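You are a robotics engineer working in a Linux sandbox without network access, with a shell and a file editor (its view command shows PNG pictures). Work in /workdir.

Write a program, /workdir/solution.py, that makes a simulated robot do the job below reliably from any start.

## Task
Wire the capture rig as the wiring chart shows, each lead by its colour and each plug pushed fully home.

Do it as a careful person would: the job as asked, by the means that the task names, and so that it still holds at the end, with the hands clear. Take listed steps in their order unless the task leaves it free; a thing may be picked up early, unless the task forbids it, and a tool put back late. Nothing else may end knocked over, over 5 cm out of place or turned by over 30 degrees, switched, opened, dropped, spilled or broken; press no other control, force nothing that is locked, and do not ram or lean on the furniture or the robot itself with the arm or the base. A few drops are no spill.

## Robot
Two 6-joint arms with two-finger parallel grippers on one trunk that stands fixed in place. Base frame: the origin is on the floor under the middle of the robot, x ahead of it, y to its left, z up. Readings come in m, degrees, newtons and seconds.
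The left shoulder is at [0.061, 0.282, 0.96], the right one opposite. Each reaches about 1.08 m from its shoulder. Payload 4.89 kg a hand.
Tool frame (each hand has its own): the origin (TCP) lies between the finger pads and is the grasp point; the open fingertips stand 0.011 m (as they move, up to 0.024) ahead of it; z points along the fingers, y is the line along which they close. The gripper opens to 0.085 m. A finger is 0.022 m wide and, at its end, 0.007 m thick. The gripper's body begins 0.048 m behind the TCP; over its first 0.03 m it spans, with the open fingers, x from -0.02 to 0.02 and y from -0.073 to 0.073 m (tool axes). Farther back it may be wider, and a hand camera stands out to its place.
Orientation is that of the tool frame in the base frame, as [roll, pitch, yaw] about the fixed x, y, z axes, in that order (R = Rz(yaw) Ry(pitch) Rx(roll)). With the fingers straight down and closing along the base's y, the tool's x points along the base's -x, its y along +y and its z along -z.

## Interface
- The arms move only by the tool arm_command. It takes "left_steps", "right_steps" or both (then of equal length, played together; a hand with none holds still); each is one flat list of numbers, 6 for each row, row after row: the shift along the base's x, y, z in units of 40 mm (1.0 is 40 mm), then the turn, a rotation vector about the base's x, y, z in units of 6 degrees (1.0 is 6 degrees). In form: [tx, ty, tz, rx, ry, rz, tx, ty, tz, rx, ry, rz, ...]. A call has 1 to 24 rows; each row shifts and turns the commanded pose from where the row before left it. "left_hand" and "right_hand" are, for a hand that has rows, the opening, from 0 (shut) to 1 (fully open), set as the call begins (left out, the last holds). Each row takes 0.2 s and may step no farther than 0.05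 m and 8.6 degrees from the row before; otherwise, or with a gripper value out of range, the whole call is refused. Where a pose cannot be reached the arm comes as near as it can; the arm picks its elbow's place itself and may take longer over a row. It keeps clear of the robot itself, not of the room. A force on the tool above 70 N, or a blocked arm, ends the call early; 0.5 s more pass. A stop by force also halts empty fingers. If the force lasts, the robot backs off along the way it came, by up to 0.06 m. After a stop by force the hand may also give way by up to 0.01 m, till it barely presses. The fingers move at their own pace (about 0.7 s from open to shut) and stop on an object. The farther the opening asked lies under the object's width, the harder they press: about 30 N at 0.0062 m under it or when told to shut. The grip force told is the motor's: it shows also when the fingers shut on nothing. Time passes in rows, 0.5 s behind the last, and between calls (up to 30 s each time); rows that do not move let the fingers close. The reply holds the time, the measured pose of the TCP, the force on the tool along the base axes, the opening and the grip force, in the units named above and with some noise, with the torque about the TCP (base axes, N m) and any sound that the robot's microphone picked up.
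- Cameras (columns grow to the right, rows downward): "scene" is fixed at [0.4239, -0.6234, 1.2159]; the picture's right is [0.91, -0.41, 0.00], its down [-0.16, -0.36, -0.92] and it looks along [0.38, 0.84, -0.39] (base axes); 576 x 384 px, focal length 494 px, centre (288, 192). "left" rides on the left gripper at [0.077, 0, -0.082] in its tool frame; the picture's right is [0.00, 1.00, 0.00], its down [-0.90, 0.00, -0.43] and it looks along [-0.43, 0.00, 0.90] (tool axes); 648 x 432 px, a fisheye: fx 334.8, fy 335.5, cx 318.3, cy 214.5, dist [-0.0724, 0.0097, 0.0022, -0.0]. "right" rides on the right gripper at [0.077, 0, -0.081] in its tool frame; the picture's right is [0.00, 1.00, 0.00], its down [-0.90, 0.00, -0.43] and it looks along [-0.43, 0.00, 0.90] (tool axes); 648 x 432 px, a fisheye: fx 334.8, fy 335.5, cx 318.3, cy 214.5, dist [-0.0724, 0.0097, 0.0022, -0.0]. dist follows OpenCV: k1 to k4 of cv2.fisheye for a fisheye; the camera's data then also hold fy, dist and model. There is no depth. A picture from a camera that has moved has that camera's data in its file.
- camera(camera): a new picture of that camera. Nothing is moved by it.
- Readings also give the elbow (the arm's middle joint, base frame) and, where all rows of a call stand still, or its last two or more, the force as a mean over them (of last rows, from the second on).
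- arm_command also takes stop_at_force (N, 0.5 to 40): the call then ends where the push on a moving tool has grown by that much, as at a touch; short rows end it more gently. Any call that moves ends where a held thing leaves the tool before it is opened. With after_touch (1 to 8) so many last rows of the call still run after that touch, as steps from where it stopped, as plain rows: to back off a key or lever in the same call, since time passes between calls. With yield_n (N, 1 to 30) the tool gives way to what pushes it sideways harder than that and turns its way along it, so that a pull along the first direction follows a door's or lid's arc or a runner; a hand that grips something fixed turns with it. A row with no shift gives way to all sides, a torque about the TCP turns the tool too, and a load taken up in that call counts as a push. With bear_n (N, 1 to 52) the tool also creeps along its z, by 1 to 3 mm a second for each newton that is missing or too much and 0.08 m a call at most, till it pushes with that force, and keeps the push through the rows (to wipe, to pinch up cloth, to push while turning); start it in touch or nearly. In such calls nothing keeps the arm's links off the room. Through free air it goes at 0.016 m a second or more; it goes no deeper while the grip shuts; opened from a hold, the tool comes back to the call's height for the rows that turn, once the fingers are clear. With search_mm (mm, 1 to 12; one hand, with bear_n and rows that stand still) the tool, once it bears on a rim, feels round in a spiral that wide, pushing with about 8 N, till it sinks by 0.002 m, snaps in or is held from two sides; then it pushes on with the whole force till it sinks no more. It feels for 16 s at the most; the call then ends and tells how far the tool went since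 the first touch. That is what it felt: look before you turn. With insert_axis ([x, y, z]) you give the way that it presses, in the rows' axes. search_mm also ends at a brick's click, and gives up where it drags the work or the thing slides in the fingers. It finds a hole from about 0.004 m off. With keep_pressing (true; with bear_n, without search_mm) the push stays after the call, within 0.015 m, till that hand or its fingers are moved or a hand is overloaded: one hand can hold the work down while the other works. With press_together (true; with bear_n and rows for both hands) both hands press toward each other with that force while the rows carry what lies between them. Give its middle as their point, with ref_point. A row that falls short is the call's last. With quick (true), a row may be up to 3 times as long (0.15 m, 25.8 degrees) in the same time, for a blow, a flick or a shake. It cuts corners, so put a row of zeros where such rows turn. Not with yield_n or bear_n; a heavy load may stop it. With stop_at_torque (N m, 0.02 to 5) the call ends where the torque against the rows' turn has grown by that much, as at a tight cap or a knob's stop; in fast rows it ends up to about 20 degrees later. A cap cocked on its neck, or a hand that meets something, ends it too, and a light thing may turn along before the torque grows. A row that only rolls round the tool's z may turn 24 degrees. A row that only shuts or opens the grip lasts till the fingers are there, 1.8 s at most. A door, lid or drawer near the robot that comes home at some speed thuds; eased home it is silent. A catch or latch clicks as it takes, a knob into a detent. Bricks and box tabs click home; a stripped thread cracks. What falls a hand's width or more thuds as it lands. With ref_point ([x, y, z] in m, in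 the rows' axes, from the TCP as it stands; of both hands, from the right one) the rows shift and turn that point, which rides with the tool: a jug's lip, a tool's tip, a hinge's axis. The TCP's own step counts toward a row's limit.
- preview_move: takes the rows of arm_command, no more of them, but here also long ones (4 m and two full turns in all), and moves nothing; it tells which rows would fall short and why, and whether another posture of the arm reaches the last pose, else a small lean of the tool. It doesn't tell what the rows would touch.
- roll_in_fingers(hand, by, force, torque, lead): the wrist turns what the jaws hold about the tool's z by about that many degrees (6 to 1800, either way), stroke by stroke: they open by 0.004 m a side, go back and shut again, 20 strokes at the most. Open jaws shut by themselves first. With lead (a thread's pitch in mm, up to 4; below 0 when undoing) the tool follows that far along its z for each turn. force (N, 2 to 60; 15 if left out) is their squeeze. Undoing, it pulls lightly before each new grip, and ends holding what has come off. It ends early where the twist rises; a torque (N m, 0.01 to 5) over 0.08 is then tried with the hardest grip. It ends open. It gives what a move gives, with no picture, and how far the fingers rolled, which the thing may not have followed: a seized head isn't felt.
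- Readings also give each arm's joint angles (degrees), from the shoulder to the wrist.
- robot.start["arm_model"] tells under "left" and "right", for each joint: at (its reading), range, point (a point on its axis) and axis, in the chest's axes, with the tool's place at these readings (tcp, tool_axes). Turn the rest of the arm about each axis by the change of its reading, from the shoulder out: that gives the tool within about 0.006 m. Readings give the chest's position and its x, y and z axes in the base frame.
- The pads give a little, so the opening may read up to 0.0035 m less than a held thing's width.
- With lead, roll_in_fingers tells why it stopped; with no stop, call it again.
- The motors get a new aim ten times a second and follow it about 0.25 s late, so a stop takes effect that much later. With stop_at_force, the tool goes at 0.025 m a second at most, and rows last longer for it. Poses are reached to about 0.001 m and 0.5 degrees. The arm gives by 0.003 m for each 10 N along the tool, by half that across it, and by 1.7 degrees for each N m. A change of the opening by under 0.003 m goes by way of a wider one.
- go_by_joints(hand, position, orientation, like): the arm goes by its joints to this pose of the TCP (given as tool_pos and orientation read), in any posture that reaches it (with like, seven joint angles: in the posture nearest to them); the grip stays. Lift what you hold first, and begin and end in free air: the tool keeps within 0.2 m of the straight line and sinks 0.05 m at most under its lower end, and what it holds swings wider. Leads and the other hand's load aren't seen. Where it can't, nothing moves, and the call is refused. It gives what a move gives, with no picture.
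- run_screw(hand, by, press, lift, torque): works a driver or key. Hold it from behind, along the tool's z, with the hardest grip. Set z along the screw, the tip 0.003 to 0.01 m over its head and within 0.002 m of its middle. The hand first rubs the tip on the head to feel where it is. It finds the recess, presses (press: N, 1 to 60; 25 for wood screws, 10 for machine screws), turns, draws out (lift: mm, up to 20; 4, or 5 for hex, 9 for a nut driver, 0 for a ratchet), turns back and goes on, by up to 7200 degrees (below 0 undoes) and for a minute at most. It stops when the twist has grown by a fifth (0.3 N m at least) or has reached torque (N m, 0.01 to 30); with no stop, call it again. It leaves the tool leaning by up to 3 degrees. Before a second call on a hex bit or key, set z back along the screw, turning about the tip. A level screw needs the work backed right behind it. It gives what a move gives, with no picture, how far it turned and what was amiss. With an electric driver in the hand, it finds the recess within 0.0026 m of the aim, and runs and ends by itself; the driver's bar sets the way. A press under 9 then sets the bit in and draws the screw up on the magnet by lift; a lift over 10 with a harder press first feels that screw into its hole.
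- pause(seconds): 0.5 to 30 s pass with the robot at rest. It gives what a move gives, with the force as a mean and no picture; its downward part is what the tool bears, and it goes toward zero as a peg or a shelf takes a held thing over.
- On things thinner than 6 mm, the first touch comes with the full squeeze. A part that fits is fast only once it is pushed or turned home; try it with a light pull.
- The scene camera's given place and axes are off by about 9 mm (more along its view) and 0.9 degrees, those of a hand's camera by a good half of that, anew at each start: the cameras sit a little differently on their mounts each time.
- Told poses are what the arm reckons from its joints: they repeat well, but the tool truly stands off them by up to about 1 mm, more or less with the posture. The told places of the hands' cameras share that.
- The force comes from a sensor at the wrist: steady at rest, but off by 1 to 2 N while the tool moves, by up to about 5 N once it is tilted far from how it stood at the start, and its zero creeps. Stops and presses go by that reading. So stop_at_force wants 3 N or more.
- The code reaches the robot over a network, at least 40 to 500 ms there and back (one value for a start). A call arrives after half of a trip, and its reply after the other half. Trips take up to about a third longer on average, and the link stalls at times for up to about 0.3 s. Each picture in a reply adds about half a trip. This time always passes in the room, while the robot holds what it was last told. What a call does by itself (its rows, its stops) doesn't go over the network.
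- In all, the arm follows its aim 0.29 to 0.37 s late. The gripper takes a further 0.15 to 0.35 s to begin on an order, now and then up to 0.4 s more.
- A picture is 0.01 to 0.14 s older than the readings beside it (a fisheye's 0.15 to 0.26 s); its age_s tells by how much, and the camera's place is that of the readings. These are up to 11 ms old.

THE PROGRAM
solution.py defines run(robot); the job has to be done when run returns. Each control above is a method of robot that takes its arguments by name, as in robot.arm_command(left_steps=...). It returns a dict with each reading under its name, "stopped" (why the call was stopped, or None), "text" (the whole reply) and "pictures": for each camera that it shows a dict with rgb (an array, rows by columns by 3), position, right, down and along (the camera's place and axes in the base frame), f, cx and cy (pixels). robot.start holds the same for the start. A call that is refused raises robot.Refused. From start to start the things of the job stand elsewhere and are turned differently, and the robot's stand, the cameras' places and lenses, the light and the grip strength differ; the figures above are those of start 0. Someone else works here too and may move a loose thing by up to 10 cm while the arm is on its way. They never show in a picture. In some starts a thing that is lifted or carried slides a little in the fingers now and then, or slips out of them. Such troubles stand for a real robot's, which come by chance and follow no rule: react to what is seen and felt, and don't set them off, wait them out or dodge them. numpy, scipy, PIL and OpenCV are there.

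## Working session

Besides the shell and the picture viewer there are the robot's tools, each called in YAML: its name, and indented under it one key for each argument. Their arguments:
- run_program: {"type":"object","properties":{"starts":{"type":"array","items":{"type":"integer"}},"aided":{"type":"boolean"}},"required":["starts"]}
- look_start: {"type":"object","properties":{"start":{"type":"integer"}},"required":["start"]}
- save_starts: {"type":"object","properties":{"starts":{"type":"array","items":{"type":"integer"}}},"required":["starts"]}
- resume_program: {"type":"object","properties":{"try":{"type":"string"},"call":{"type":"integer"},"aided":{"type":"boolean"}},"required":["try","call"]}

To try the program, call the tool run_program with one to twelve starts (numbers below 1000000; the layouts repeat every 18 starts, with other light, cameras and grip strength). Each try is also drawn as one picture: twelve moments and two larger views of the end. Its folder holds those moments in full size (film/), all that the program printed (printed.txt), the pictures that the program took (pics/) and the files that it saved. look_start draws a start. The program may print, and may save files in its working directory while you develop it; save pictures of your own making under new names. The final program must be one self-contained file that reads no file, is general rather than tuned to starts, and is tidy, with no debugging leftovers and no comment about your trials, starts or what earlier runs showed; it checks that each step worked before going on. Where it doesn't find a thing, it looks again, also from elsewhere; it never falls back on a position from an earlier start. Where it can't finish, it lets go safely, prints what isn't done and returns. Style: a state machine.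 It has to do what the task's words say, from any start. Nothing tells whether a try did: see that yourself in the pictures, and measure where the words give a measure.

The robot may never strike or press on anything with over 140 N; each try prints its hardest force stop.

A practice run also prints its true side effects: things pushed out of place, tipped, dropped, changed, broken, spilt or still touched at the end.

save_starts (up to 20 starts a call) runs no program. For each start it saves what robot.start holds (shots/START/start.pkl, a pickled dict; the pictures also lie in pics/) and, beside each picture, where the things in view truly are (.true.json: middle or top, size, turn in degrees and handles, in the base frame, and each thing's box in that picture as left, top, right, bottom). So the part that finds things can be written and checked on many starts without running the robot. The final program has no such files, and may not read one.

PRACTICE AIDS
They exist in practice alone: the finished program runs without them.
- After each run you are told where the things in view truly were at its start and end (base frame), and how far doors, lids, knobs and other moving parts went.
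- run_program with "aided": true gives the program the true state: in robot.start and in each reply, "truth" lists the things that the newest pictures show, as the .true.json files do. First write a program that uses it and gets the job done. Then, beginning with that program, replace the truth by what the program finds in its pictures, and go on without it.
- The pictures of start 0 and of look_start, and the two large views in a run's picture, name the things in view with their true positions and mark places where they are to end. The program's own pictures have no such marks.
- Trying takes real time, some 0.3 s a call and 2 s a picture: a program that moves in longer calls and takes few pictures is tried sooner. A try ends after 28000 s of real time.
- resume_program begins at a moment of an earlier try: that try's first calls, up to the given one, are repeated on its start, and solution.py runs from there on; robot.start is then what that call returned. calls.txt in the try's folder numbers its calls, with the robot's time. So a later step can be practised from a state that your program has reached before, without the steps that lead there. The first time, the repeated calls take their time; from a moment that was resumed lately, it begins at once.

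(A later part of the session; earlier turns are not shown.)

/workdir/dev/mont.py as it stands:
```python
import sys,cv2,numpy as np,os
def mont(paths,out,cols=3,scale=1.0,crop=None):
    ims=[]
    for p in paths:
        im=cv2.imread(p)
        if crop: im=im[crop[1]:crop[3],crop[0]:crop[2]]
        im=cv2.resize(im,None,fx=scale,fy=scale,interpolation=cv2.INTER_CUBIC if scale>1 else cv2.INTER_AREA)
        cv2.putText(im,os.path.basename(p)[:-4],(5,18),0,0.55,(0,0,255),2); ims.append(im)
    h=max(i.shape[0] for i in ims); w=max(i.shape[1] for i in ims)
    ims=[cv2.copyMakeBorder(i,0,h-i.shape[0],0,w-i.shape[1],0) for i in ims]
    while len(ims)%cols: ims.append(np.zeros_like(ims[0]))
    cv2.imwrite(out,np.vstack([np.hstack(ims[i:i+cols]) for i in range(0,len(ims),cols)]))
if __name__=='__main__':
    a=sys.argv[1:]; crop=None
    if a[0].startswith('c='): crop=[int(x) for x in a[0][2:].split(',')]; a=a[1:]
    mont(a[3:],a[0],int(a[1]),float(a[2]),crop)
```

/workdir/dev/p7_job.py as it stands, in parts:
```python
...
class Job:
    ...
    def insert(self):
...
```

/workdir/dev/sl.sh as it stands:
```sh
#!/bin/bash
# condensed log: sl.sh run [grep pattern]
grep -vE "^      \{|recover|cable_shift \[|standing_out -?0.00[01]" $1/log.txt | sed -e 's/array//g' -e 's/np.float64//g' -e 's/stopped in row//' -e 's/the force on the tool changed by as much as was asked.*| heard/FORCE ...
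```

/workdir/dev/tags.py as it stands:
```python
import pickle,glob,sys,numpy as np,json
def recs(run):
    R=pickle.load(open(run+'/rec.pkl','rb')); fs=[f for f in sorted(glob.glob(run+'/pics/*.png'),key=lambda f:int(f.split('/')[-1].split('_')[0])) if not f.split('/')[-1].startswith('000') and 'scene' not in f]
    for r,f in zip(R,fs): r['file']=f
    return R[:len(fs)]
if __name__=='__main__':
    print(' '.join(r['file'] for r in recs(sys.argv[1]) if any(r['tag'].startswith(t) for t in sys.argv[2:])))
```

```bash
cd /workdir; dev/sl.sh runs/012_start31 "find|plan_|SETB|SHORT|thud|standing|plug_room|take_plug" 250 | grep -A200 -m1 "plan_cable left.*0.3)" | grep -vE "CAM|LIGHT|SYNC" | head -60; cat > dev/ms.py <<'E'
import sys; sys.path.insert(0,'dev')
from tags import recs
from mont import mont
R=recs(sys.argv[1]); col=sys.argv[2]; a,b=(int(x) for x in sys.argv[3:5]) if len(sys.argv)>3 else (0,16)
S=[r for r in R if r['tag'].startswith('scan')][2::3]
f=[r['file'] for r in S if col=='all' or r['tag'].split()[1]==col]; print(len(f)); mont(f[a:b],'v/a.png',4,0.58)
E
python3 dev/ms.py runs/012_start31 red
```

```text
[95-95 t=202 cpu=0.1] plan_cable left -> TAKE_CABLE (([-0.1283, 0.1661, -0.0244, 63.4039, 0. , 0. ]), 0.109, 0.3, -90, ([ 0., -0.]), 0.3)
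[107-114 t=254 cpu=1.5] find right -> PLAN_CABLE ([([-0.0743, -0.4996, -0.043 , 11.1666, 0. , -5.1394]), ([-0.0569, -0.4596, -0.043 , 0.1073, 0. , -4.1253])], [])
[114-114 t=254 cpu=0.1] plan_cable right -> TAKE_CABLE (([-0.2993, -0.5001, -0.035 , 73.2059, 0. , 0. ]), 0.219, 0.221, 70, ([0.0079, 0.0222]), 0.09)
[126-132 t=306 cpu=1.3] find right -> PLAN_PLUG ([([-0.0706, -0.0477, -0.043 , -1.7644, 0. , 0.8937]), ([-0.0588, -0.1403, -0.043 , -5.3734, 0. , -6.7097])], [])
 plug_room (0.0297, ([-0.0706, -0.0477, -0.043 , -1.7644, 0. , 0.8937]))
 plug_room (0.0293, ([-0.0588, -0.1403, -0.043 , -5.3734, 0. , -6.7097]))
[132-136 t=316 cpu=0.2] take_plug right -> CARRY (([-0.0577, -0.1395, -0.043 , -4.9516, 0.0305, -2.6032]), 0.0152, PlugInHand(tip=([-0.0293, -0. , 0.0256]), tilt=(10.16947088189581)))
[144-150 t=342 cpu=1.3] find right -> PLAN_PLUG ([([-0.0668, -0.042 , -0.043 , 17.0849, 0. , -1.2606])], [])
 plug_room (0.0298, ([-0.0668, -0.042 , -0.043 , 17.0849, 0. , -1.2606]))
[150-154 t=353 cpu=0.1] take_plug right -> CARRY (([-0.066 , -0.0417, -0.043 , 16.9706, 0.0082, -0.8223]), 0.0152, PlugInHand(tip=([-0.0296, -0. , 0.0255]), tilt=(10.091804747955324)))
 standing_out 0.0
[162-169 t=384 cpu=1.3] find left -> PLAN_PLUG ([([-0.0742, 0.0218, -0.043 , -0.1128, 0. , -2.4155]), ([-0.0536, 0.1215, -0.043 , 5.3173, 0. , 0.3984])], [])
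 plug_room (0.014, ([-0.0742, 0.0218, -0.043 , -0.1128, 0. , -2.4155]))
 plug_room (0.0063, ([-0.0536, 0.1215, -0.043 , 5.3173, 0. , 0.3984]))
[169-173 t=394 cpu=0.1] take_plug left -> CARRY (([-0.0534, 0.1214, -0.043 , 5.2006, -0.008 , 0.1382]), 0.0152, PlugInHand(tip=([-0.0292, -0. , 0.0248]), tilt=(9.908002616216224)))
[181-187 t=423 cpu=1.7] find left -> PLAN_PLUG ([([ -0.0717, 0.0167, -0.043 , -21.4562, 0. , -1.2235])], [])
 plug_room (0.0134, ([ -0.0717, 0.0167, -0.043 , -21.4562, 0. , -1.2235]))
[187-191 t=433 cpu=0.1] take_plug left -> CARRY (([ -0.0711, 0.0172, -0.043 , -21.4396, 0.0354, -0.716 ]), 0.0148, PlugInHand(tip=([-0.0288, -0. , 0.0247]), tilt=(9.964568215226373)))
[199-206 t=464 cpu=1.6] find right -> PLAN_PLUG ([([-0.0648, -0.2174, -0.044 , 10.4152, 0. , 0.1482]), ([-0.0779, -0.318 , -0.044 , 2.0594, 0. , 1.4491])], [])
 plug_room (0.0195, ([-0.0648, -0.2174, -0.044 , 10.4152, 0. , 0.1482]))
 plug_room (0.0303, ([-0.0779, -0.318 , -0.044 , 2.0594, 0. , 1.4491]))
[206-210 t=475 cpu=0.2] take_plug right -> CARRY (([-0.0637, -0.2164, -0.044 , 10.9409, -0.046 , 1.243 ]), 0.0125, PlugInHand(tip=([-0.0299, 0. , 0.0265]), tilt=(10.045989118504183)))
[219-225 t=507 cpu=1.2] find right -> PLAN_PLUG ([([ -0.0751, -0.3249, -0.044 , -52.7882, 0. , -6.3386])], [])
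 plug_room (0.0274, ([ -0.0751, -0.3249, -0.044 , -52.7882, 0. , -6.3386]))
[225-230 t=519 cpu=0.2] take_plug right -> CARRY (([ -0.074 , -0.3251, -0.044 , -53.5256, -0.0006, -5.8348]), 0.0125, PlugInHand(tip=([-0.0301, 0. , 0.0272]), tilt=(10.000618791883497)))
[237-244 t=549 cpu=1.5] find left -> PLAN_PLUG ([([-0.2066, 0.4109, -0.044 , 81.2174, 0. , -0.6527]), ([-0.2222, 0.3814, -0.0418, 93.341 , 4.444 , 4.7911])], [])
 plug_room (0.0015, ([-0.2066, 0.4109, -0.044 , 81.2174, 0. , -0.6527]))
 plug_room (-0.0042, ([-0.2222, 0.3814, -0.0418, 93.341 , 4.444 , 4.7911]))
 SETBACK red no plug lies ready to be taken; laying it anew
[244-244 t=549 cpu=0.1] plan_cable left -> TAKE_CABLE (([-0.2095, 0.1829, 0.025 , 87.1482, 0. , 0. ]), 0.218, 0.222, -9, ([ 0.0684, -0.0105]), 0.3)
[255-261 t=595 cpu=1.7] find left -> PLAN_PLUG ([([-0.0981, 0.3106, -0.044 , 1.0286, 0. , 1.2247]), ([-0.0704, 0.3302, -0.044 , 6.7189, 0. , 1.9386])], [])
 plug_room (-0.0097, ([-0.0981, 0.3106, -0.044 , 1.0286, 0. , 1.2247]))
 plug_room (-0.0021, ([-0.0704, 0.3302, -0.044 , 6.7189, 0. , 1.9386]))
 SETBACK red no plug lies ready to be taken; laying it anew
[261-261 t=595 cpu=0.1] plan_cable left -> TAKE_CABLE (([-0.3121, 0.3131, 0.0026, 5.6479, 0. , 0. ]), 0.216, 0.224, 4, ([0.0697, 0.0049]), 0.3)
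[272-278 t=637 cpu=1.3] find left -> PLAN_PLUG ([([-0.0457, 0.3137, -0.044 , 6.1966, 0. , 0.5173]), ([ -0.2373, 0.2957, -0.0241, -172.0066, 17.0322, -2.8158])], [])
 plug_room (0.0326, ([-0.0457, 0.3137, -0.044 , 6.1966, 0. , 0.5173]))
 plug_room (0.0065, ([ -0.2373, 0.2957, -0.0241, -172.0066, 17.0322, -2.8158]))
 SETBACK red no plug lies ready to be taken; laying it anew
[278-278 t=637 cpu=0.1] plan_cable left -> TAKE_CABLE (([-0.2926, 0.2997, 0.0154, 5.0339, 0. , 0. ]), 0.174, 0.266, 3, ([0.0699, 0.0031]), 0.3)
[289-295 t=680 cpu=1.2] find left -> PLAN_PLUG ([([-0.0441, 0.3037, -0.044 , 2.3753, 0. , 1.3625]), ([ -0.0887, 0.2918, -0.044 , -16.9269, 0. , -4.4536])], [])
 plug_room (0.0137, ([-0.0441, 0.3037, -0.044 , 2.3753, 0. , 1.3625]))
 plug_room (-0.0041, ([ -0.0887, 0.2918, -0.044 , -16.9269, 0. , -4.4536]))
[295-295 t=680 cpu=0.0] plan_plug left -> TAKE_PLUG ('BATTERY OUT', ([-0.0441, 0.3037, -0.044 , 2.3753, 0. , 1.3625]))
[295-299 t=690 cpu=0.2] take_plug left -> CARRY (([-0.0435, 0.304 , -0.044 , 2.8661, 0.1064, 1.1285]), 0.0125, PlugInHand(tip=([-0.0262, -0. , 0.0249]), tilt=(9.993618609464619)))
 standing_out None
 standing_out None
 standing_out None
 SETBACK red no plug is fully home in BATTERY OUT
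[310-316 t=721 cpu=1.0] find left -> PLAN_PLUG ([([-0.0505, 0.293 , -0.044 , 17.1861, 0. , 7.088 ])], [])
 plug_room (-0.0208, ([-0.0505, 0.293 , -0.044 , 17.1861, 0. , 7.088 ]))
 SETBACK red no plug lies ready to be taken; laying it anew
[316-316 t=721 cpu=0.0] plan_plug left -> PLAN_CABLE ('BATTERY OUT', ([-0.0435, 0.304 , -0.044 , 2.8661, 0.1064, 1.1285]))
[316-316 t=721 cpu=0.0] plan_cable left -> TAKE_CABLE (([ -0.2508, 0.2661, 0.0161, -17.9807, 0. , 0. ]), 0.174, 0.266, -12, ([ 0.0669, -0.0144]), 0.3)
[327-333 t=763 cpu=1.5] find left -> PLAN_PLUG ([([-0.0969, 0.2958, -0.044 , -2.9351, 0. , -0.2007]), ([-0.0356, 0.3275, -0.044 , 5.5281, 0. , 0.5787])], [])
 plug_room (-0.0028, ([-0.0969, 0.2958, -0.044 , -2.9351, 0. , -0.2007]))
 plug_room (0.0288, ([-0.0356, 0.3275, -0.044 , 5.5281, 0. , 0.5787]))
[333-333 t=763 cpu=0.0] plan_plug left -> TAKE_PLUG ('BATTERY OUT', ([-0.0356, 0.3275, -0.044 , 5.5281, 0. , 0.5787]))
[333-337 t=774 cpu=0.2] take_plug left -> CARRY (([-0.0345, 0.3277, -0.044 , 6.091 , 0.0325, 0.488 ]), 0.0125, PlugInHand(tip=([-0.0267, 0. , 0.0248]), tilt=(9.867524193271542)))
 standing_out None
14
```

View /workdir/v/a.png

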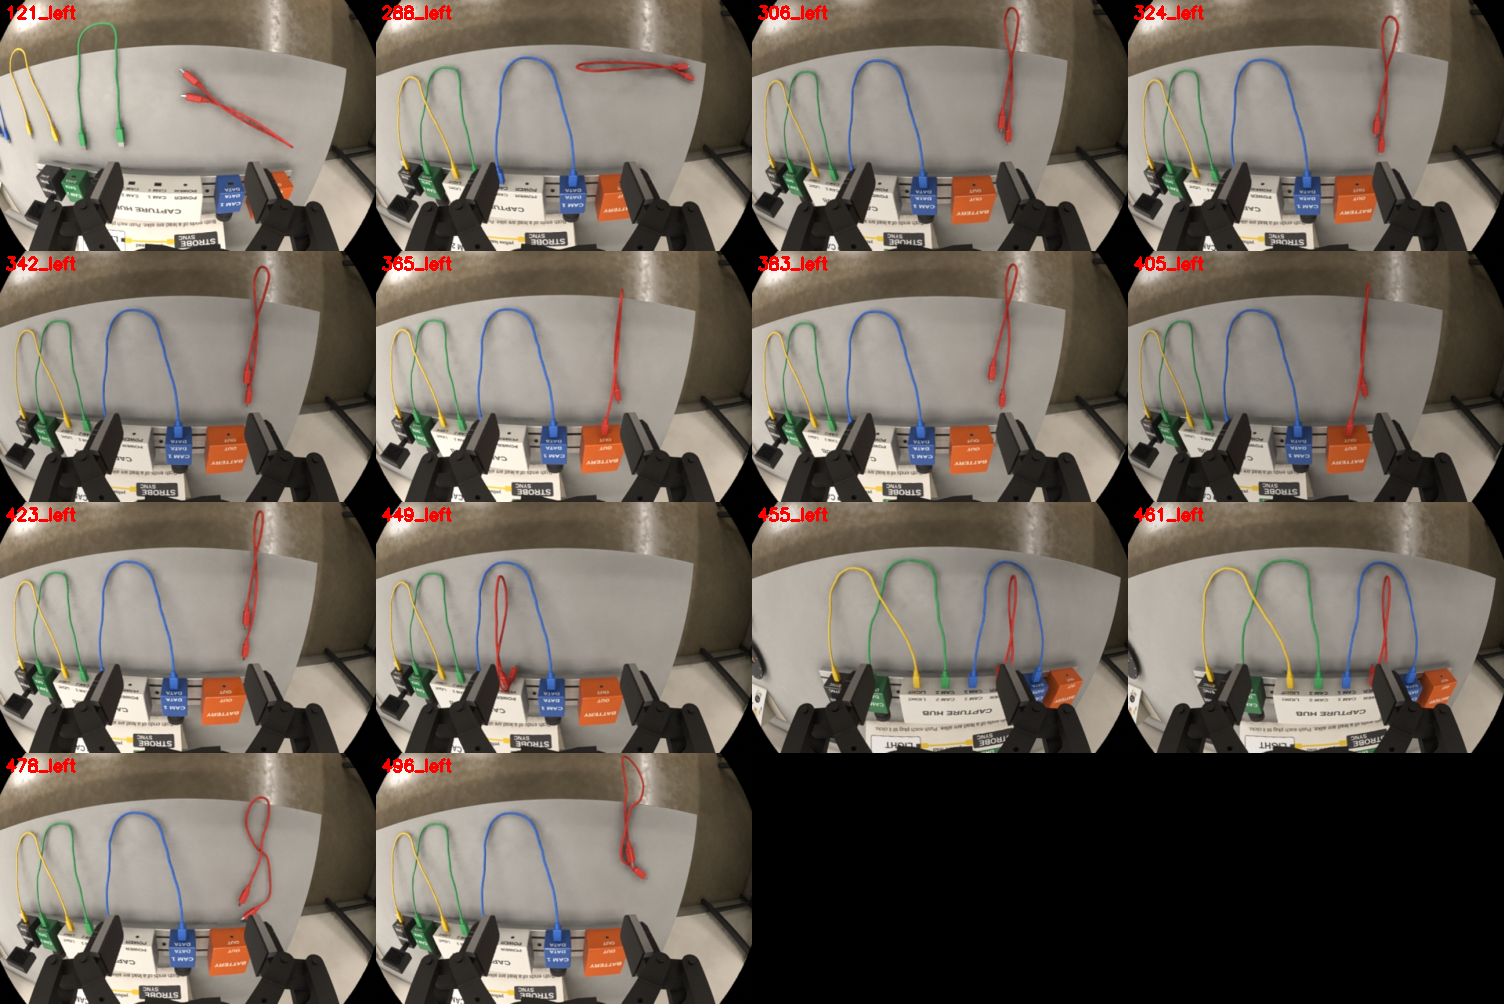

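```bash
cd /workdir; dev/sl.sh runs/012_start40 "plan_cable|SETB|SHORT|thud|standing_out [N0].[0n][^0]|plug_room.*-0.0[0-9]*, \(|cable_path" 170 | head -48; python3 dev/ms.py runs/012_start40 yellow; cp v/a.png v/b.png; python3 - <<'E'
import sys; sys.path.insert(0,'dev')
from tags import recs
from mont import mont
R=recs('runs/012_start31'); f=[r['file'] for r in R if r['tag'].startswith('check red')]
R=recs('runs/012_start40'); f2=[r['file'] for r in R if r['tag'].startswith('check red')]
mont([f[0],f[1],f[6],f2[0],f2[1],f2[-1]],'v/a.png',6,1.5,[235,110,405,290])
E
```

```text
 cable_path (59, ([-0.1611, -0.1271, -0.043 ]), ([-0.1999, -0.0672, -0.0418]), ([0. , 0.4726]))
[40-40 t=66 cpu=0.1] plan_cable right -> TAKE_CABLE (([ -0.2179, -0.3088, -0.0282, -26.1344, 0. , 0. ]), 0.218, 0.222, -101, ([0.0026, 0.0133]), -0.47)
 cable_path (59, ([-0.0942, -0.3013, -0.044 ]), ([-0.0754, -0.3055, -0.0447]), ([0. , 0.4734]))
[65-65 t=131 cpu=0.1] plan_cable right -> TAKE_CABLE (([ -0.0305, -0.485 , 0.0187, 117.3146, 0. , 0. ]), 0.181, 0.259, 4, ([0.0697, 0.0046]), -0.3)
 cable_path (59, ([-0.1218, 0.0993, -0.043 ]), ([-0.0726, 0.1037, -0.042 ]), ([0. , 0.4671]))
[84-84 t=185 cpu=0.1] plan_cable left -> TAKE_CABLE (([-0.1973, 0.2872, -0.0282, 35.4761, 0. , 0. ]), 0.217, 0.223, 96, ([ 0.0009, -0.0079]), -0.09)
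 cable_path (58, ([-0.2286, 0.1276, -0.044 ]), ([-0.1813, 0.148 , -0.043 ]), ([0. , 0.4689]))
[102-102 t=236 cpu=0.1] plan_cable left -> TAKE_CABLE (([ -0.3053, 0.2842, -0.0637, -49.8185, 0. , 0. ]), 0.162, 0.278, 5, ([0.0694, 0.0066]), 0.3)
 cable_path (59, ([-0.1089, -0.5129, -0.043 ]), ([-0.0665, -0.4213, -0.0418]), ([0. , 0.4716]))
[120-120 t=287 cpu=0.1] plan_cable right -> TAKE_CABLE (([-0.2972, -0.4799, -0.036 , 75.8074, 0. , 0. ]), 0.22, 0.22, 75, ([0.005, 0.018]), 0.09)
 plug_room (-0.0085, ([-0.0666, -0.2687, -0.044 , 10.6051, 0. , 0.6522]))
 plug_room (-0.009, ([-0.0556, -0.2911, -0.044 , 4.0482, 0. , -7.6821]))
 SETBACK yellow no plug lies ready to be taken; laying it anew
 cable_path (61, ([-0.0961, -0.294 , -0.044 ]), ([-0.0625, -0.2919, -0.0433]), ([0. , 0.4937]))
[210-210 t=520 cpu=0.1] plan_cable right -> TAKE_CABLE (([-0.2862, -0.3037, 0.0175, 8.276 , 0. , 0. ]), 0.202, 0.238, 2, ([0.0699, 0.0019]), -0.3)
 plug_room (-0.005, ([-0.0644, -0.2943, -0.044 , 3.1794, 0. , -3.6435]))
 SETBACK yellow no plug lies ready to be taken; laying it anew
 cable_path (32, ([-0.1049, -0.2965, -0.044 ]), ([-0.2701, -0.2996, -0.0406]), ([0. , 0.2682]))
[227-227 t=566 cpu=0.0] plan_cable right -> TAKE_CABLE (([-0.2995, -0.3029, 0.008 , -3.0759, 0. , 0. ]), 0.203, 0.237, -5, ([ 0.0694, -0.0063]), -0.3)
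 plug_room (-0.0107, ([-0.0605, -0.2924, -0.044 , 2.2591, 0. , -3.9576]))
 plug_room (-0.0104, ([-0.0636, -0.3149, -0.044 , -5.5547, 0. , -5.4227]))
 SETBACK yellow no plug lies ready to be taken; laying it anew
 cable_path (32, ([-0.101, -0.294, -0.044]), ([-0.2701, -0.2921, -0.0381]), ([0. , 0.2624]))
[244-244 t=613 cpu=0.0] plan_cable right -> TAKE_CABLE (([-0.2894, -0.295 , 0.015 , 0.0208, 0. , 0. ]), 0.199, 0.241, -1, ([ 0.07 , -0.0008]), -0.3)
 plug_room (-0.0115, ([-0.0645, -0.2888, -0.044 , 3.9569, 0. , -2.1867]))
 plug_room (-0.0112, ([-0.0642, -0.3102, -0.044 , -2.8281, 0. , -5.6631]))
 SETBACK yellow no plug lies ready to be taken; laying it anew
 cable_path (54, ([-0.1048, -0.3082, -0.044 ]), ([-0.0744, -0.2896, -0.0419]), ([0. , 0.4728]))
[261-261 t=660 cpu=0.1] plan_cable right -> TAKE_CABLE (([-0.2937, -0.301 , 0.0139, -2.3539, 0. , 0. ]), 0.206, 0.234, -4, ([ 0.0697, -0.0048]), -0.3)
 plug_room (-0.0102, ([-0.0648, -0.2906, -0.044 , 3.0216, 0. , -2.4256]))
 plug_room (-0.0102, ([-0.0621, -0.3133, -0.044 , -4.4179, 0. , -5.3692]))
 SETBACK yellow no plug lies ready to be taken; laying it anew
 cable_path (58, ([-0.1026, -0.3101, -0.044 ]), ([-0.0694, -0.3129, -0.0418]), ([0. , 0.4872]))
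[278-278 t=706 cpu=0.1] plan_cable right -> TAKE_CABLE (([-0.2908, -0.2978, 0.0146, -2.8282, 0. , 0. ]), 0.201, 0.239, -3, ([ 0.0698, -0.0033]), -0.3)
 plug_room (-0.01, ([ -0.0962, 0.0806, -0.0003, -181.7589, -4.7626, 2.2263]))
 SETBACK red no plug lies ready to be taken; laying it anew
 cable_path (15, ([-0.1378, 0.0854, -0.0388]), ([-0.0295, 0.0774, 0.0021]), ([0. , 0.1279]))
 SETBACK red no place to take its cable
[323-323 t=822 cpu=0.0] plan_cable left -> RECOVER None
 SETBACK red no plug lies ready to be taken; laying it anew
 cable_path (20, ([-0.1435, 0.0862, -0.0417]), ([-0.0103, 0.0583, 0.0415]), ([0. , 0.1626]))
[329-329 t=833 cpu=0.0] plan_cable left -> TAKE_CABLE (([ -0.0907, 0.0799, 0.0089, -178.3563, 0. , 0. ]), 0.066, 0.066, 0, ([0.07, 0. ]), 0.29000000000000004)
 plug_room (-0.0037, ([-0.0678, -0.2863, -0.044 , 4.359 , 0. , -2.9547]))
 plug_room (-0.0051, ([-0.0631, -0.3158, -0.044 , -5.107 , 0. , -6.5049]))
 SETBACK yellow no plug lies ready to be taken; laying it anew
 cable_path (57, ([-0.1083, -0.2894, -0.044 ]), ([-0.0699, -0.3154, -0.0418]), ([0. , 0.4696]))
[368-368 t=937 cpu=0.1] plan_cable right -> TAKE_CABLE (([-0.2935, -0.2992, 0.0157, -1.4954, 0. , 0. ]), 0.199, 0.241, -2, ([ 0.0699, -0.0026]), -0.3)
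 plug_room (-0.0127, ([-0.0632, -0.3104, -0.044 , -2.9978, 0. , -3.5894]))
15
```

View /workdir/v/b.png

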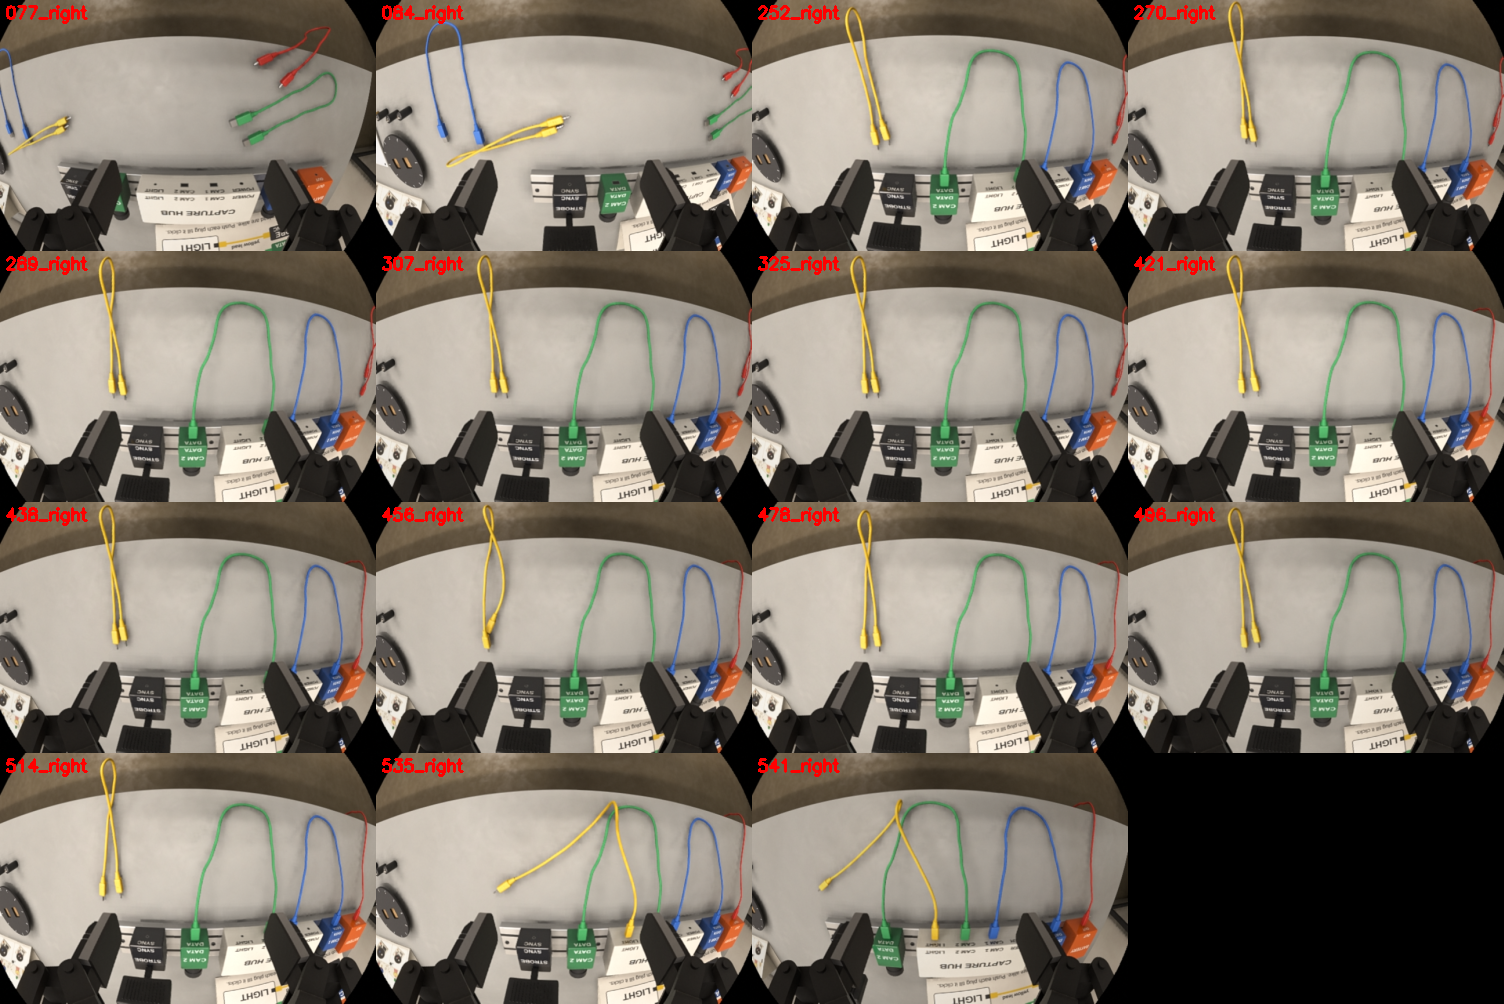

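View /workdir/v/a.png

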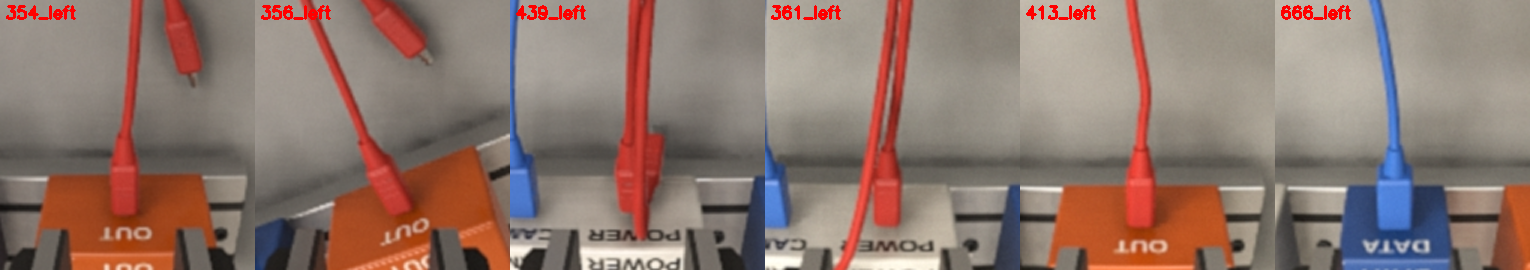

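```bash
cd /workdir/dev; ls; wc -l p*.py; cat p1_base.py p2_rig.py
```

```text
build.sh
debug.py
draw.py
exp1.py
exp2.py
exp3.py
expbase.py
geo.py
lib.py
mkresume.py
mont.py
ms.py
mv.py
old_arm.py
p1_base.py
p2_rig.py
p3_leads.py
p4_plugs.py
p5_arm.py
p6_grasps.py
p7_job.py
sl.sh
t1.py
t10.py
t11.py
t12.py
t2.py
t3.py
t4.py
t5.py
t6.py
t7.py
t8.py
t9.py
tags.py
tri0.py
  124 p1_base.py
  163 p2_rig.py
  117 p3_leads.py
  159 p4_plugs.py
  126 p5_arm.py
  252 p6_grasps.py
  353 p7_job.py
 1294 total
"""Wire the capture rig: four leads, eight plugs, as the wiring chart shows.

Each hand first calibrates its camera on the sockets of the rig. The leads are then sorted: each
is lifted by its middle and laid down in a lane of its own, with its plugs toward the rig. Plug by
plug, a hand then takes the plug, pushes it into its socket till it clicks, and looks whether it
is fully home. At the end all sockets are looked at once more.
"""
from collections import Counter
from dataclasses import dataclass
from enum import Enum, auto

import cv2
import numpy as np
from scipy import ndimage
from scipy.optimize import approx_fprime, least_squares
from scipy.spatial import cKDTree
from scipy.spatial.transform import Rotation

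MM = 0.001
UP = np.array([0.0, 0.0, 1.0])
HANDS = ("left", "right")


def turn(axis, degrees):
    return Rotation.from_euler(axis, degrees, degrees=True).as_matrix()


def heading(yaw):
    return np.array([np.cos(np.radians(yaw)), np.sin(np.radians(yaw)), 0.0])


def yaw_of(vector):
    return float(np.degrees(np.arctan2(vector[1], vector[0])))


def wrap(degrees):
    return (degrees + 180.0) % 360.0 - 180.0


def unit(vector):
    return vector / np.maximum(np.linalg.norm(vector, axis=-1, keepdims=True), 1e-12)


def frame_axes(yaw, rise, roll):
    """Axes whose x points toward yaw and rises by rise, rolled about that x."""
    return Rotation.from_euler("ZYX", [yaw, -rise, roll], degrees=True).as_matrix()


def frame_angles(axes):
    return Rotation.from_matrix(axes).as_euler("ZYX", degrees=True) * [1, -1, 1]


def sample(image, uv, border=0.0):
    """Bilinear values of an image at pixel places of any shape."""
    flat = np.asarray(uv, np.float32).reshape(-1, 2)
    padded = np.vstack([flat, np.zeros((-len(flat) % 256, 2), np.float32)]).reshape(-1, 256, 2)
    out = cv2.remap(image, padded, None, cv2.INTER_LINEAR, borderValue=(border,) * 4)
    return out.reshape((-1,) + image.shape[2:])[:len(flat)].reshape(uv.shape[:-1] + image.shape[2:])


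# ---------------------------------------------------------------------------------------------
# Pictures
# ---------------------------------------------------------------------------------------------

class View:
    """A picture with its camera, placed in frame. mount corrects the told place and axes."""

    def __init__(self, data, mount, frame):
        self.rgb = np.asarray(data["rgb"])
        self.told_place = frame.to_local(data["position"])
        left, _, right = np.linalg.svd(np.array([data["right"], data["down"], data["along"]], float).T)
        self.told_axes = frame.axes.T @ left @ right
        self.focal = np.array([data["f"], data.get("fy", data["f"])], float)
        self.centre = np.array([data["cx"], data["cy"]], float)
        self.dist = np.array(data["dist"], float) if data.get("model") == "fisheye" else None
        self.size = np.array(self.rgb.shape[1::-1])
        self.cache = {}
        self.set_mount(mount)

    def set_mount(self, mount):
        self.place = self.told_place + self.told_axes @ mount[:3]
        self.axes = self.told_axes @ Rotation.from_rotvec(mount[3:]).as_matrix()

    def stretch(self, angle):
        square, k = angle * angle, self.dist
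        return 1 + square * (k[0] + square * (k[1] + square * (k[2] + square * k[3])))

    def project(self, points):
        local = (np.asarray(points, float) - self.place) @ self.axes
        if self.dist is None:
            return local[..., :2] / np.maximum(local[..., 2:], 1e-6) * self.focal + self.centre
        radius = np.hypot(local[..., 0], local[..., 1]) + 1e-12
        angle = np.minimum(np.arctan2(radius, local[..., 2]), 1.6)
        return local[..., :2] * (angle * self.stretch(angle) / radius)[..., None] * self.focal + self.centre

    def rays(self, uv):
        flat = (np.asarray(uv, float) - self.centre) / self.focal
        if self.dist is None:
            return unit(np.concatenate([flat, np.ones_like(flat[..., :1])], -1)) @ self.axes.T
        radius = np.linalg.norm(flat, axis=-1, keepdims=True) + 1e-12
        angle = radius
        for _ in range(8):
            angle = radius / self.stretch(angle)
        return np.concatenate([flat / radius * np.sin(angle), np.cos(angle)], -1) @ self.axes.T

    def at_height(self, uv, z):
        rays = self.rays(uv)
        return self.place + rays * ((z - self.place[2]) / np.minimum(rays[..., 2], -1e-3))[..., None]

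    def shows(self, uv, margin=4):
        inside = np.all((uv > margin) & (uv < self.size - 1 - margin), -1)
        return inside & (np.linalg.norm((uv - self.centre) / self.focal, axis=-1) < 0.97)

    def balanced(self):
        """The picture with its colour cast taken out, scaled so that the usual grey is 1."""
        if "balanced" not in self.cache:
            image = cv2.GaussianBlur(self.rgb.astype(np.float32), (0, 0), 0.6)
            pixels = image[::4, ::4].reshape(-1, 3)
            high, low = pixels.max(1), pixels.min(1)
            grey = pixels[(high - low < 0.3 * high) & (high > 70) & (high < 245)]
            grey = grey if len(grey) > 50 else pixels
            grey = grey[grey.sum(1) >= np.percentile(grey.sum(1), 35)]
            self.cache["balanced"] = image / np.maximum(np.median(grey, 0), 1).astype(np.float32)
        return self.cache["balanced"]


# ---------------------------------------------------------------------------------------------
# The rig
# ---------------------------------------------------------------------------------------------

# Sockets: place along the rail from the hub's middle (to the left), shape, colour of the case.
SOCKETS = {
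    "BATTERY OUT": (0.260, "barrel", "orange"), "CAM 1 DATA": (0.165, "data", "blue"),
    "hub POWER": (0.078, "barrel", "white"), "hub CAM 1": (0.026, "data", "white"),
    "hub CAM 2": (-0.026, "data", "white"), "hub LIGHT": (-0.078, "jack", "white"),
    "CAM 2 DATA": (-0.165, "data", "green"), "STROBE SYNC": (-0.250, "jack", "black"),
}
HUB_SOCKETS = [name for name in SOCKETS if name.startswith("hub")]
SOCKET_SIZE = {"barrel": (0.0066, 0.0066), "jack": (0.0048, 0.0048), "data": (0.0130, 0.0096)}
SOCKET_HEIGHT = 0.050
NOMINAL_TABLE = 0.740
# Cases: colour, middle along the rail, half width, depth, top over the sockets' line.
CASES = (("orange", 0.260, 0.040, 0.090, 0.030), ("blue", 0.165, 0.024, 0.055, 0.027),
         ("white", 0.0, 0.110, 0.080, 0.025), ("green", -0.165, 0.024, 0.055, 0.027),
         ("black", -0.250, 0.029, 0.058, 0.026))
RAIL_TOP, RAIL_HALF_LENGTH = -0.028, 0.320
PATCH_STEP = 0.25 * MM


class Rig:
    """The rig's frame: origin amid the hub's sockets, x into the fronts, y along the rail."""

    def __init__(self, origin, yaw):
        self.origin, self.yaw, self.axes = np.array(origin, float), float(yaw), turn("z", yaw)

    def to_base(self, local):
        return self.origin + np.asarray(local, float) @ self.axes.T

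    def to_local(self, points):
        return (np.asarray(points, float) - self.origin) @ self.axes

    def socket(self, name):
        return self.to_base([0.0, SOCKETS[name][0], 0.0])


NO_SHIFT = Rig([0.0, 0.0, 0.0], 0.0)


def case_maps(view):
    """For each case colour, how much each pixel looks like it (0 to 1)."""
    r, g, b = np.moveaxis(view.balanced(), -1, 0)
    high = np.maximum(np.maximum(r, g), b) + 0.05
    tint = (high - 0.05 - np.minimum(np.minimum(r, g), b)) / high
    plain = np.clip(1.5 - tint / 0.2, 0, 1)
    return {"orange": np.clip((r - np.maximum(g, b)) / high / 0.25 - 0.5, 0, 1),
            "blue": np.clip((b - np.maximum(r, g)) / high / 0.15 - 0.5, 0, 1),
            "green": np.clip((g - np.maximum(r, b)) / high / 0.12 - 0.5, 0, 1),
            "white": plain * np.clip(high / 0.3 - 1.5, 0, 1),
            "black": np.clip(2.5 - high / 0.25, 0, 1)}


def find_rig(view):
    """A rough place of the rig from its row of coloured cases, and how well they match (0 to 1)."""
    maps = {name: cv2.GaussianBlur(image, (0, 0), 1.5) for name, image in case_maps(view).items()}
    probes = []
    for colour, middle, half, depth, top in CASES:
        across = middle + np.linspace(-half + 0.005, half - 0.005, 4)
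        inside = [[0.0, y, z] for y in across for z in (-0.022, -0.010, top - 0.018)]
        inside += [[x, y, top] for y in across[[0, 3]] for x in (0.008, depth - 0.008)]
        outside = [[0.0, y, RAIL_TOP - 0.007] for y in across]
        probes.append((colour, np.array(inside), np.array(outside)))

    def match(places, yaw):
        total = 0.0
        for colour, inside, outside in probes:
            def mean(points):
                uv = view.project(places[:, None] + points @ turn("z", yaw).T)
                return sample(maps[colour], uv).mean(1)
            total = total + mean(inside) - (0.0 if colour == "white" else 0.6 * mean(outside))
        return total / len(probes)

    best, centre, yaw = 0.0, np.array([0.86, 0.0, NOMINAL_TABLE + SOCKET_HEIGHT]), 0.0
    for span_x, span_y, step, span_yaw, step_yaw in ((0.16, 0.26, 0.01, 16, 4), (0.012, 0.012, 0.002, 3, 1)):
        grid = np.mgrid[-span_x:span_x + 1e-9:step, -span_y:span_y + 1e-9:step, 0:1].reshape(3, -1).T + centre
        yaws = yaw + np.arange(-span_yaw, span_yaw + 1e-9, step_yaw)
        scores = np.array([match(grid, one) for one in yaws])
        row, column = np.unravel_index(scores.argmax(), scores.shape)
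        best, centre, yaw = float(scores[row, column]), grid[column], yaws[row]
    return Rig(centre, yaw), best


def socket_pattern(name):
    """What a socket looks like in socket_match's patch: high on the socket."""
    _, shape, case = SOCKETS[name]
    width, height = np.array(SOCKET_SIZE[shape]) + (0.0 if case == "white" else 1.2 * MM)
    half_y, half_z = (int(round((side / 2 + (0.0015 if shape == "data" else 0.003)) / PATCH_STEP))
                      for side in (width, height))
    z, y = np.mgrid[-half_z:half_z + 1, -half_y:half_y + 1] * PATCH_STEP
    if shape == "data":
        depth = np.minimum(width / 2 - np.abs(y), height / 2 - np.abs(z))
    else:
        depth = width / 2 - np.hypot(y, z)
    if case == "black":
        return np.exp(-((depth - 0.3 * MM) / (0.6 * MM)) ** 2).astype(np.float32)
    return (0.5 + 0.5 * np.tanh(depth / (0.5 * MM))).astype(np.float32)


def socket_match(view, rig, name, reach):
    """How well a socket matches at each shift (up, left) within reach of its expected place."""
    pattern, case = socket_pattern(name), SOCKETS[name][2]
    half_z, half_y = np.array(pattern.shape) // 2 + int(round(reach / PATCH_STEP))
    z, y = np.mgrid[-half_z:half_z + 1, -half_y:half_y + 1] * PATCH_STEP
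    uv = view.project(rig.to_base(np.stack([0 * y, y + SOCKETS[name][0], z], -1)))
    r, g, b = np.moveaxis(sample(view.balanced(), uv), -1, 0)
    patch = {"white": -(r + g + b), "black": r + g + b, "orange": b - r, "blue": r - b, "green": r - g}[case]
    return cv2.matchTemplate(np.ascontiguousarray(patch), pattern, cv2.TM_CCOEFF_NORMED)


def peak_shift(scores):
    """The best shift (left, up) in a map of socket_match, to a fraction of a step, and its score."""
    row, column = np.unravel_index(scores.argmax(), scores.shape)
    if not (0 < row < scores.shape[0] - 1 and 0 < column < scores.shape[1] - 1):
        return np.zeros(2), 0.0

    def fraction(before, peak, after):
        return 0.5 * (before - after) / min(before - 2 * peak + after, -1e-9)

    place = np.array([column + fraction(*scores[row, column - 1:column + 2]),
                      row + fraction(*scores[row - 1:row + 2, column])])
    return (place - np.array(scores.shape[::-1]) // 2) * PATCH_STEP, float(scores[row, column])


def spot_sockets(view, rig, reach, names=tuple(SOCKETS)):
    """Pixel places of the sockets that the picture shows clearly."""
    def clear(name):
        uv = view.project(rig.socket(name))
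        return view.shows(uv, 14) and np.linalg.norm(rig.socket(name) - view.place) < 0.45

    if reach > 0.003:
        row = [np.maximum(socket_match(view, rig, name, reach), 0) for name in HUB_SOCKETS if clear(name)]
        if len(row) < 2:
            return {}
        shift, _ = peak_shift(sum(ndimage.gaussian_filter(scores ** 2, 4) for scores in row))
        rig, reach = Rig(rig.to_base([0.0, *shift]), rig.yaw), 0.005
    found = {}
    for name in filter(clear, names):
        shift, score = peak_shift(socket_match(view, rig, name, reach))
        if score > (0.6 if SOCKETS[name][2] == "black" else 0.75):
            found[name] = view.project(rig.socket(name) + rig.axes @ [0.0, *shift])
    return found


def calibrate(views, spots, rig, mount):
    """The camera's mount and the rig's place that fit the spotted sockets best, and the misfit (px)."""
    def misfits(x):
        trial, errors = Rig(x[6:9], x[9]), []
        for view, found in zip(views, spots):
            view.set_mount(x[:6])
            if found:
                places = view.project(np.array([trial.socket(name) for name in found]))
                errors.append((places - np.array(list(found.values()))).ravel() / 0.4)
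        height = (x[8] - NOMINAL_TABLE - SOCKET_HEIGHT) / 0.003
        return np.concatenate(errors + [x[:3] / 0.006, x[3:6] / 0.012, [height, (x[9] - rig.yaw) / 3]])

    fit = least_squares(misfits, np.r_[mount, rig.origin, rig.yaw], loss="soft_l1", x_scale=[MM] * 9 + [0.1])
    errors = misfits(fit.x)[:-8] * 0.4
    return fit.x[:6], Rig(fit.x[6:9], fit.x[9]), float(np.sqrt(np.mean(np.minimum(errors ** 2, 9))))
```

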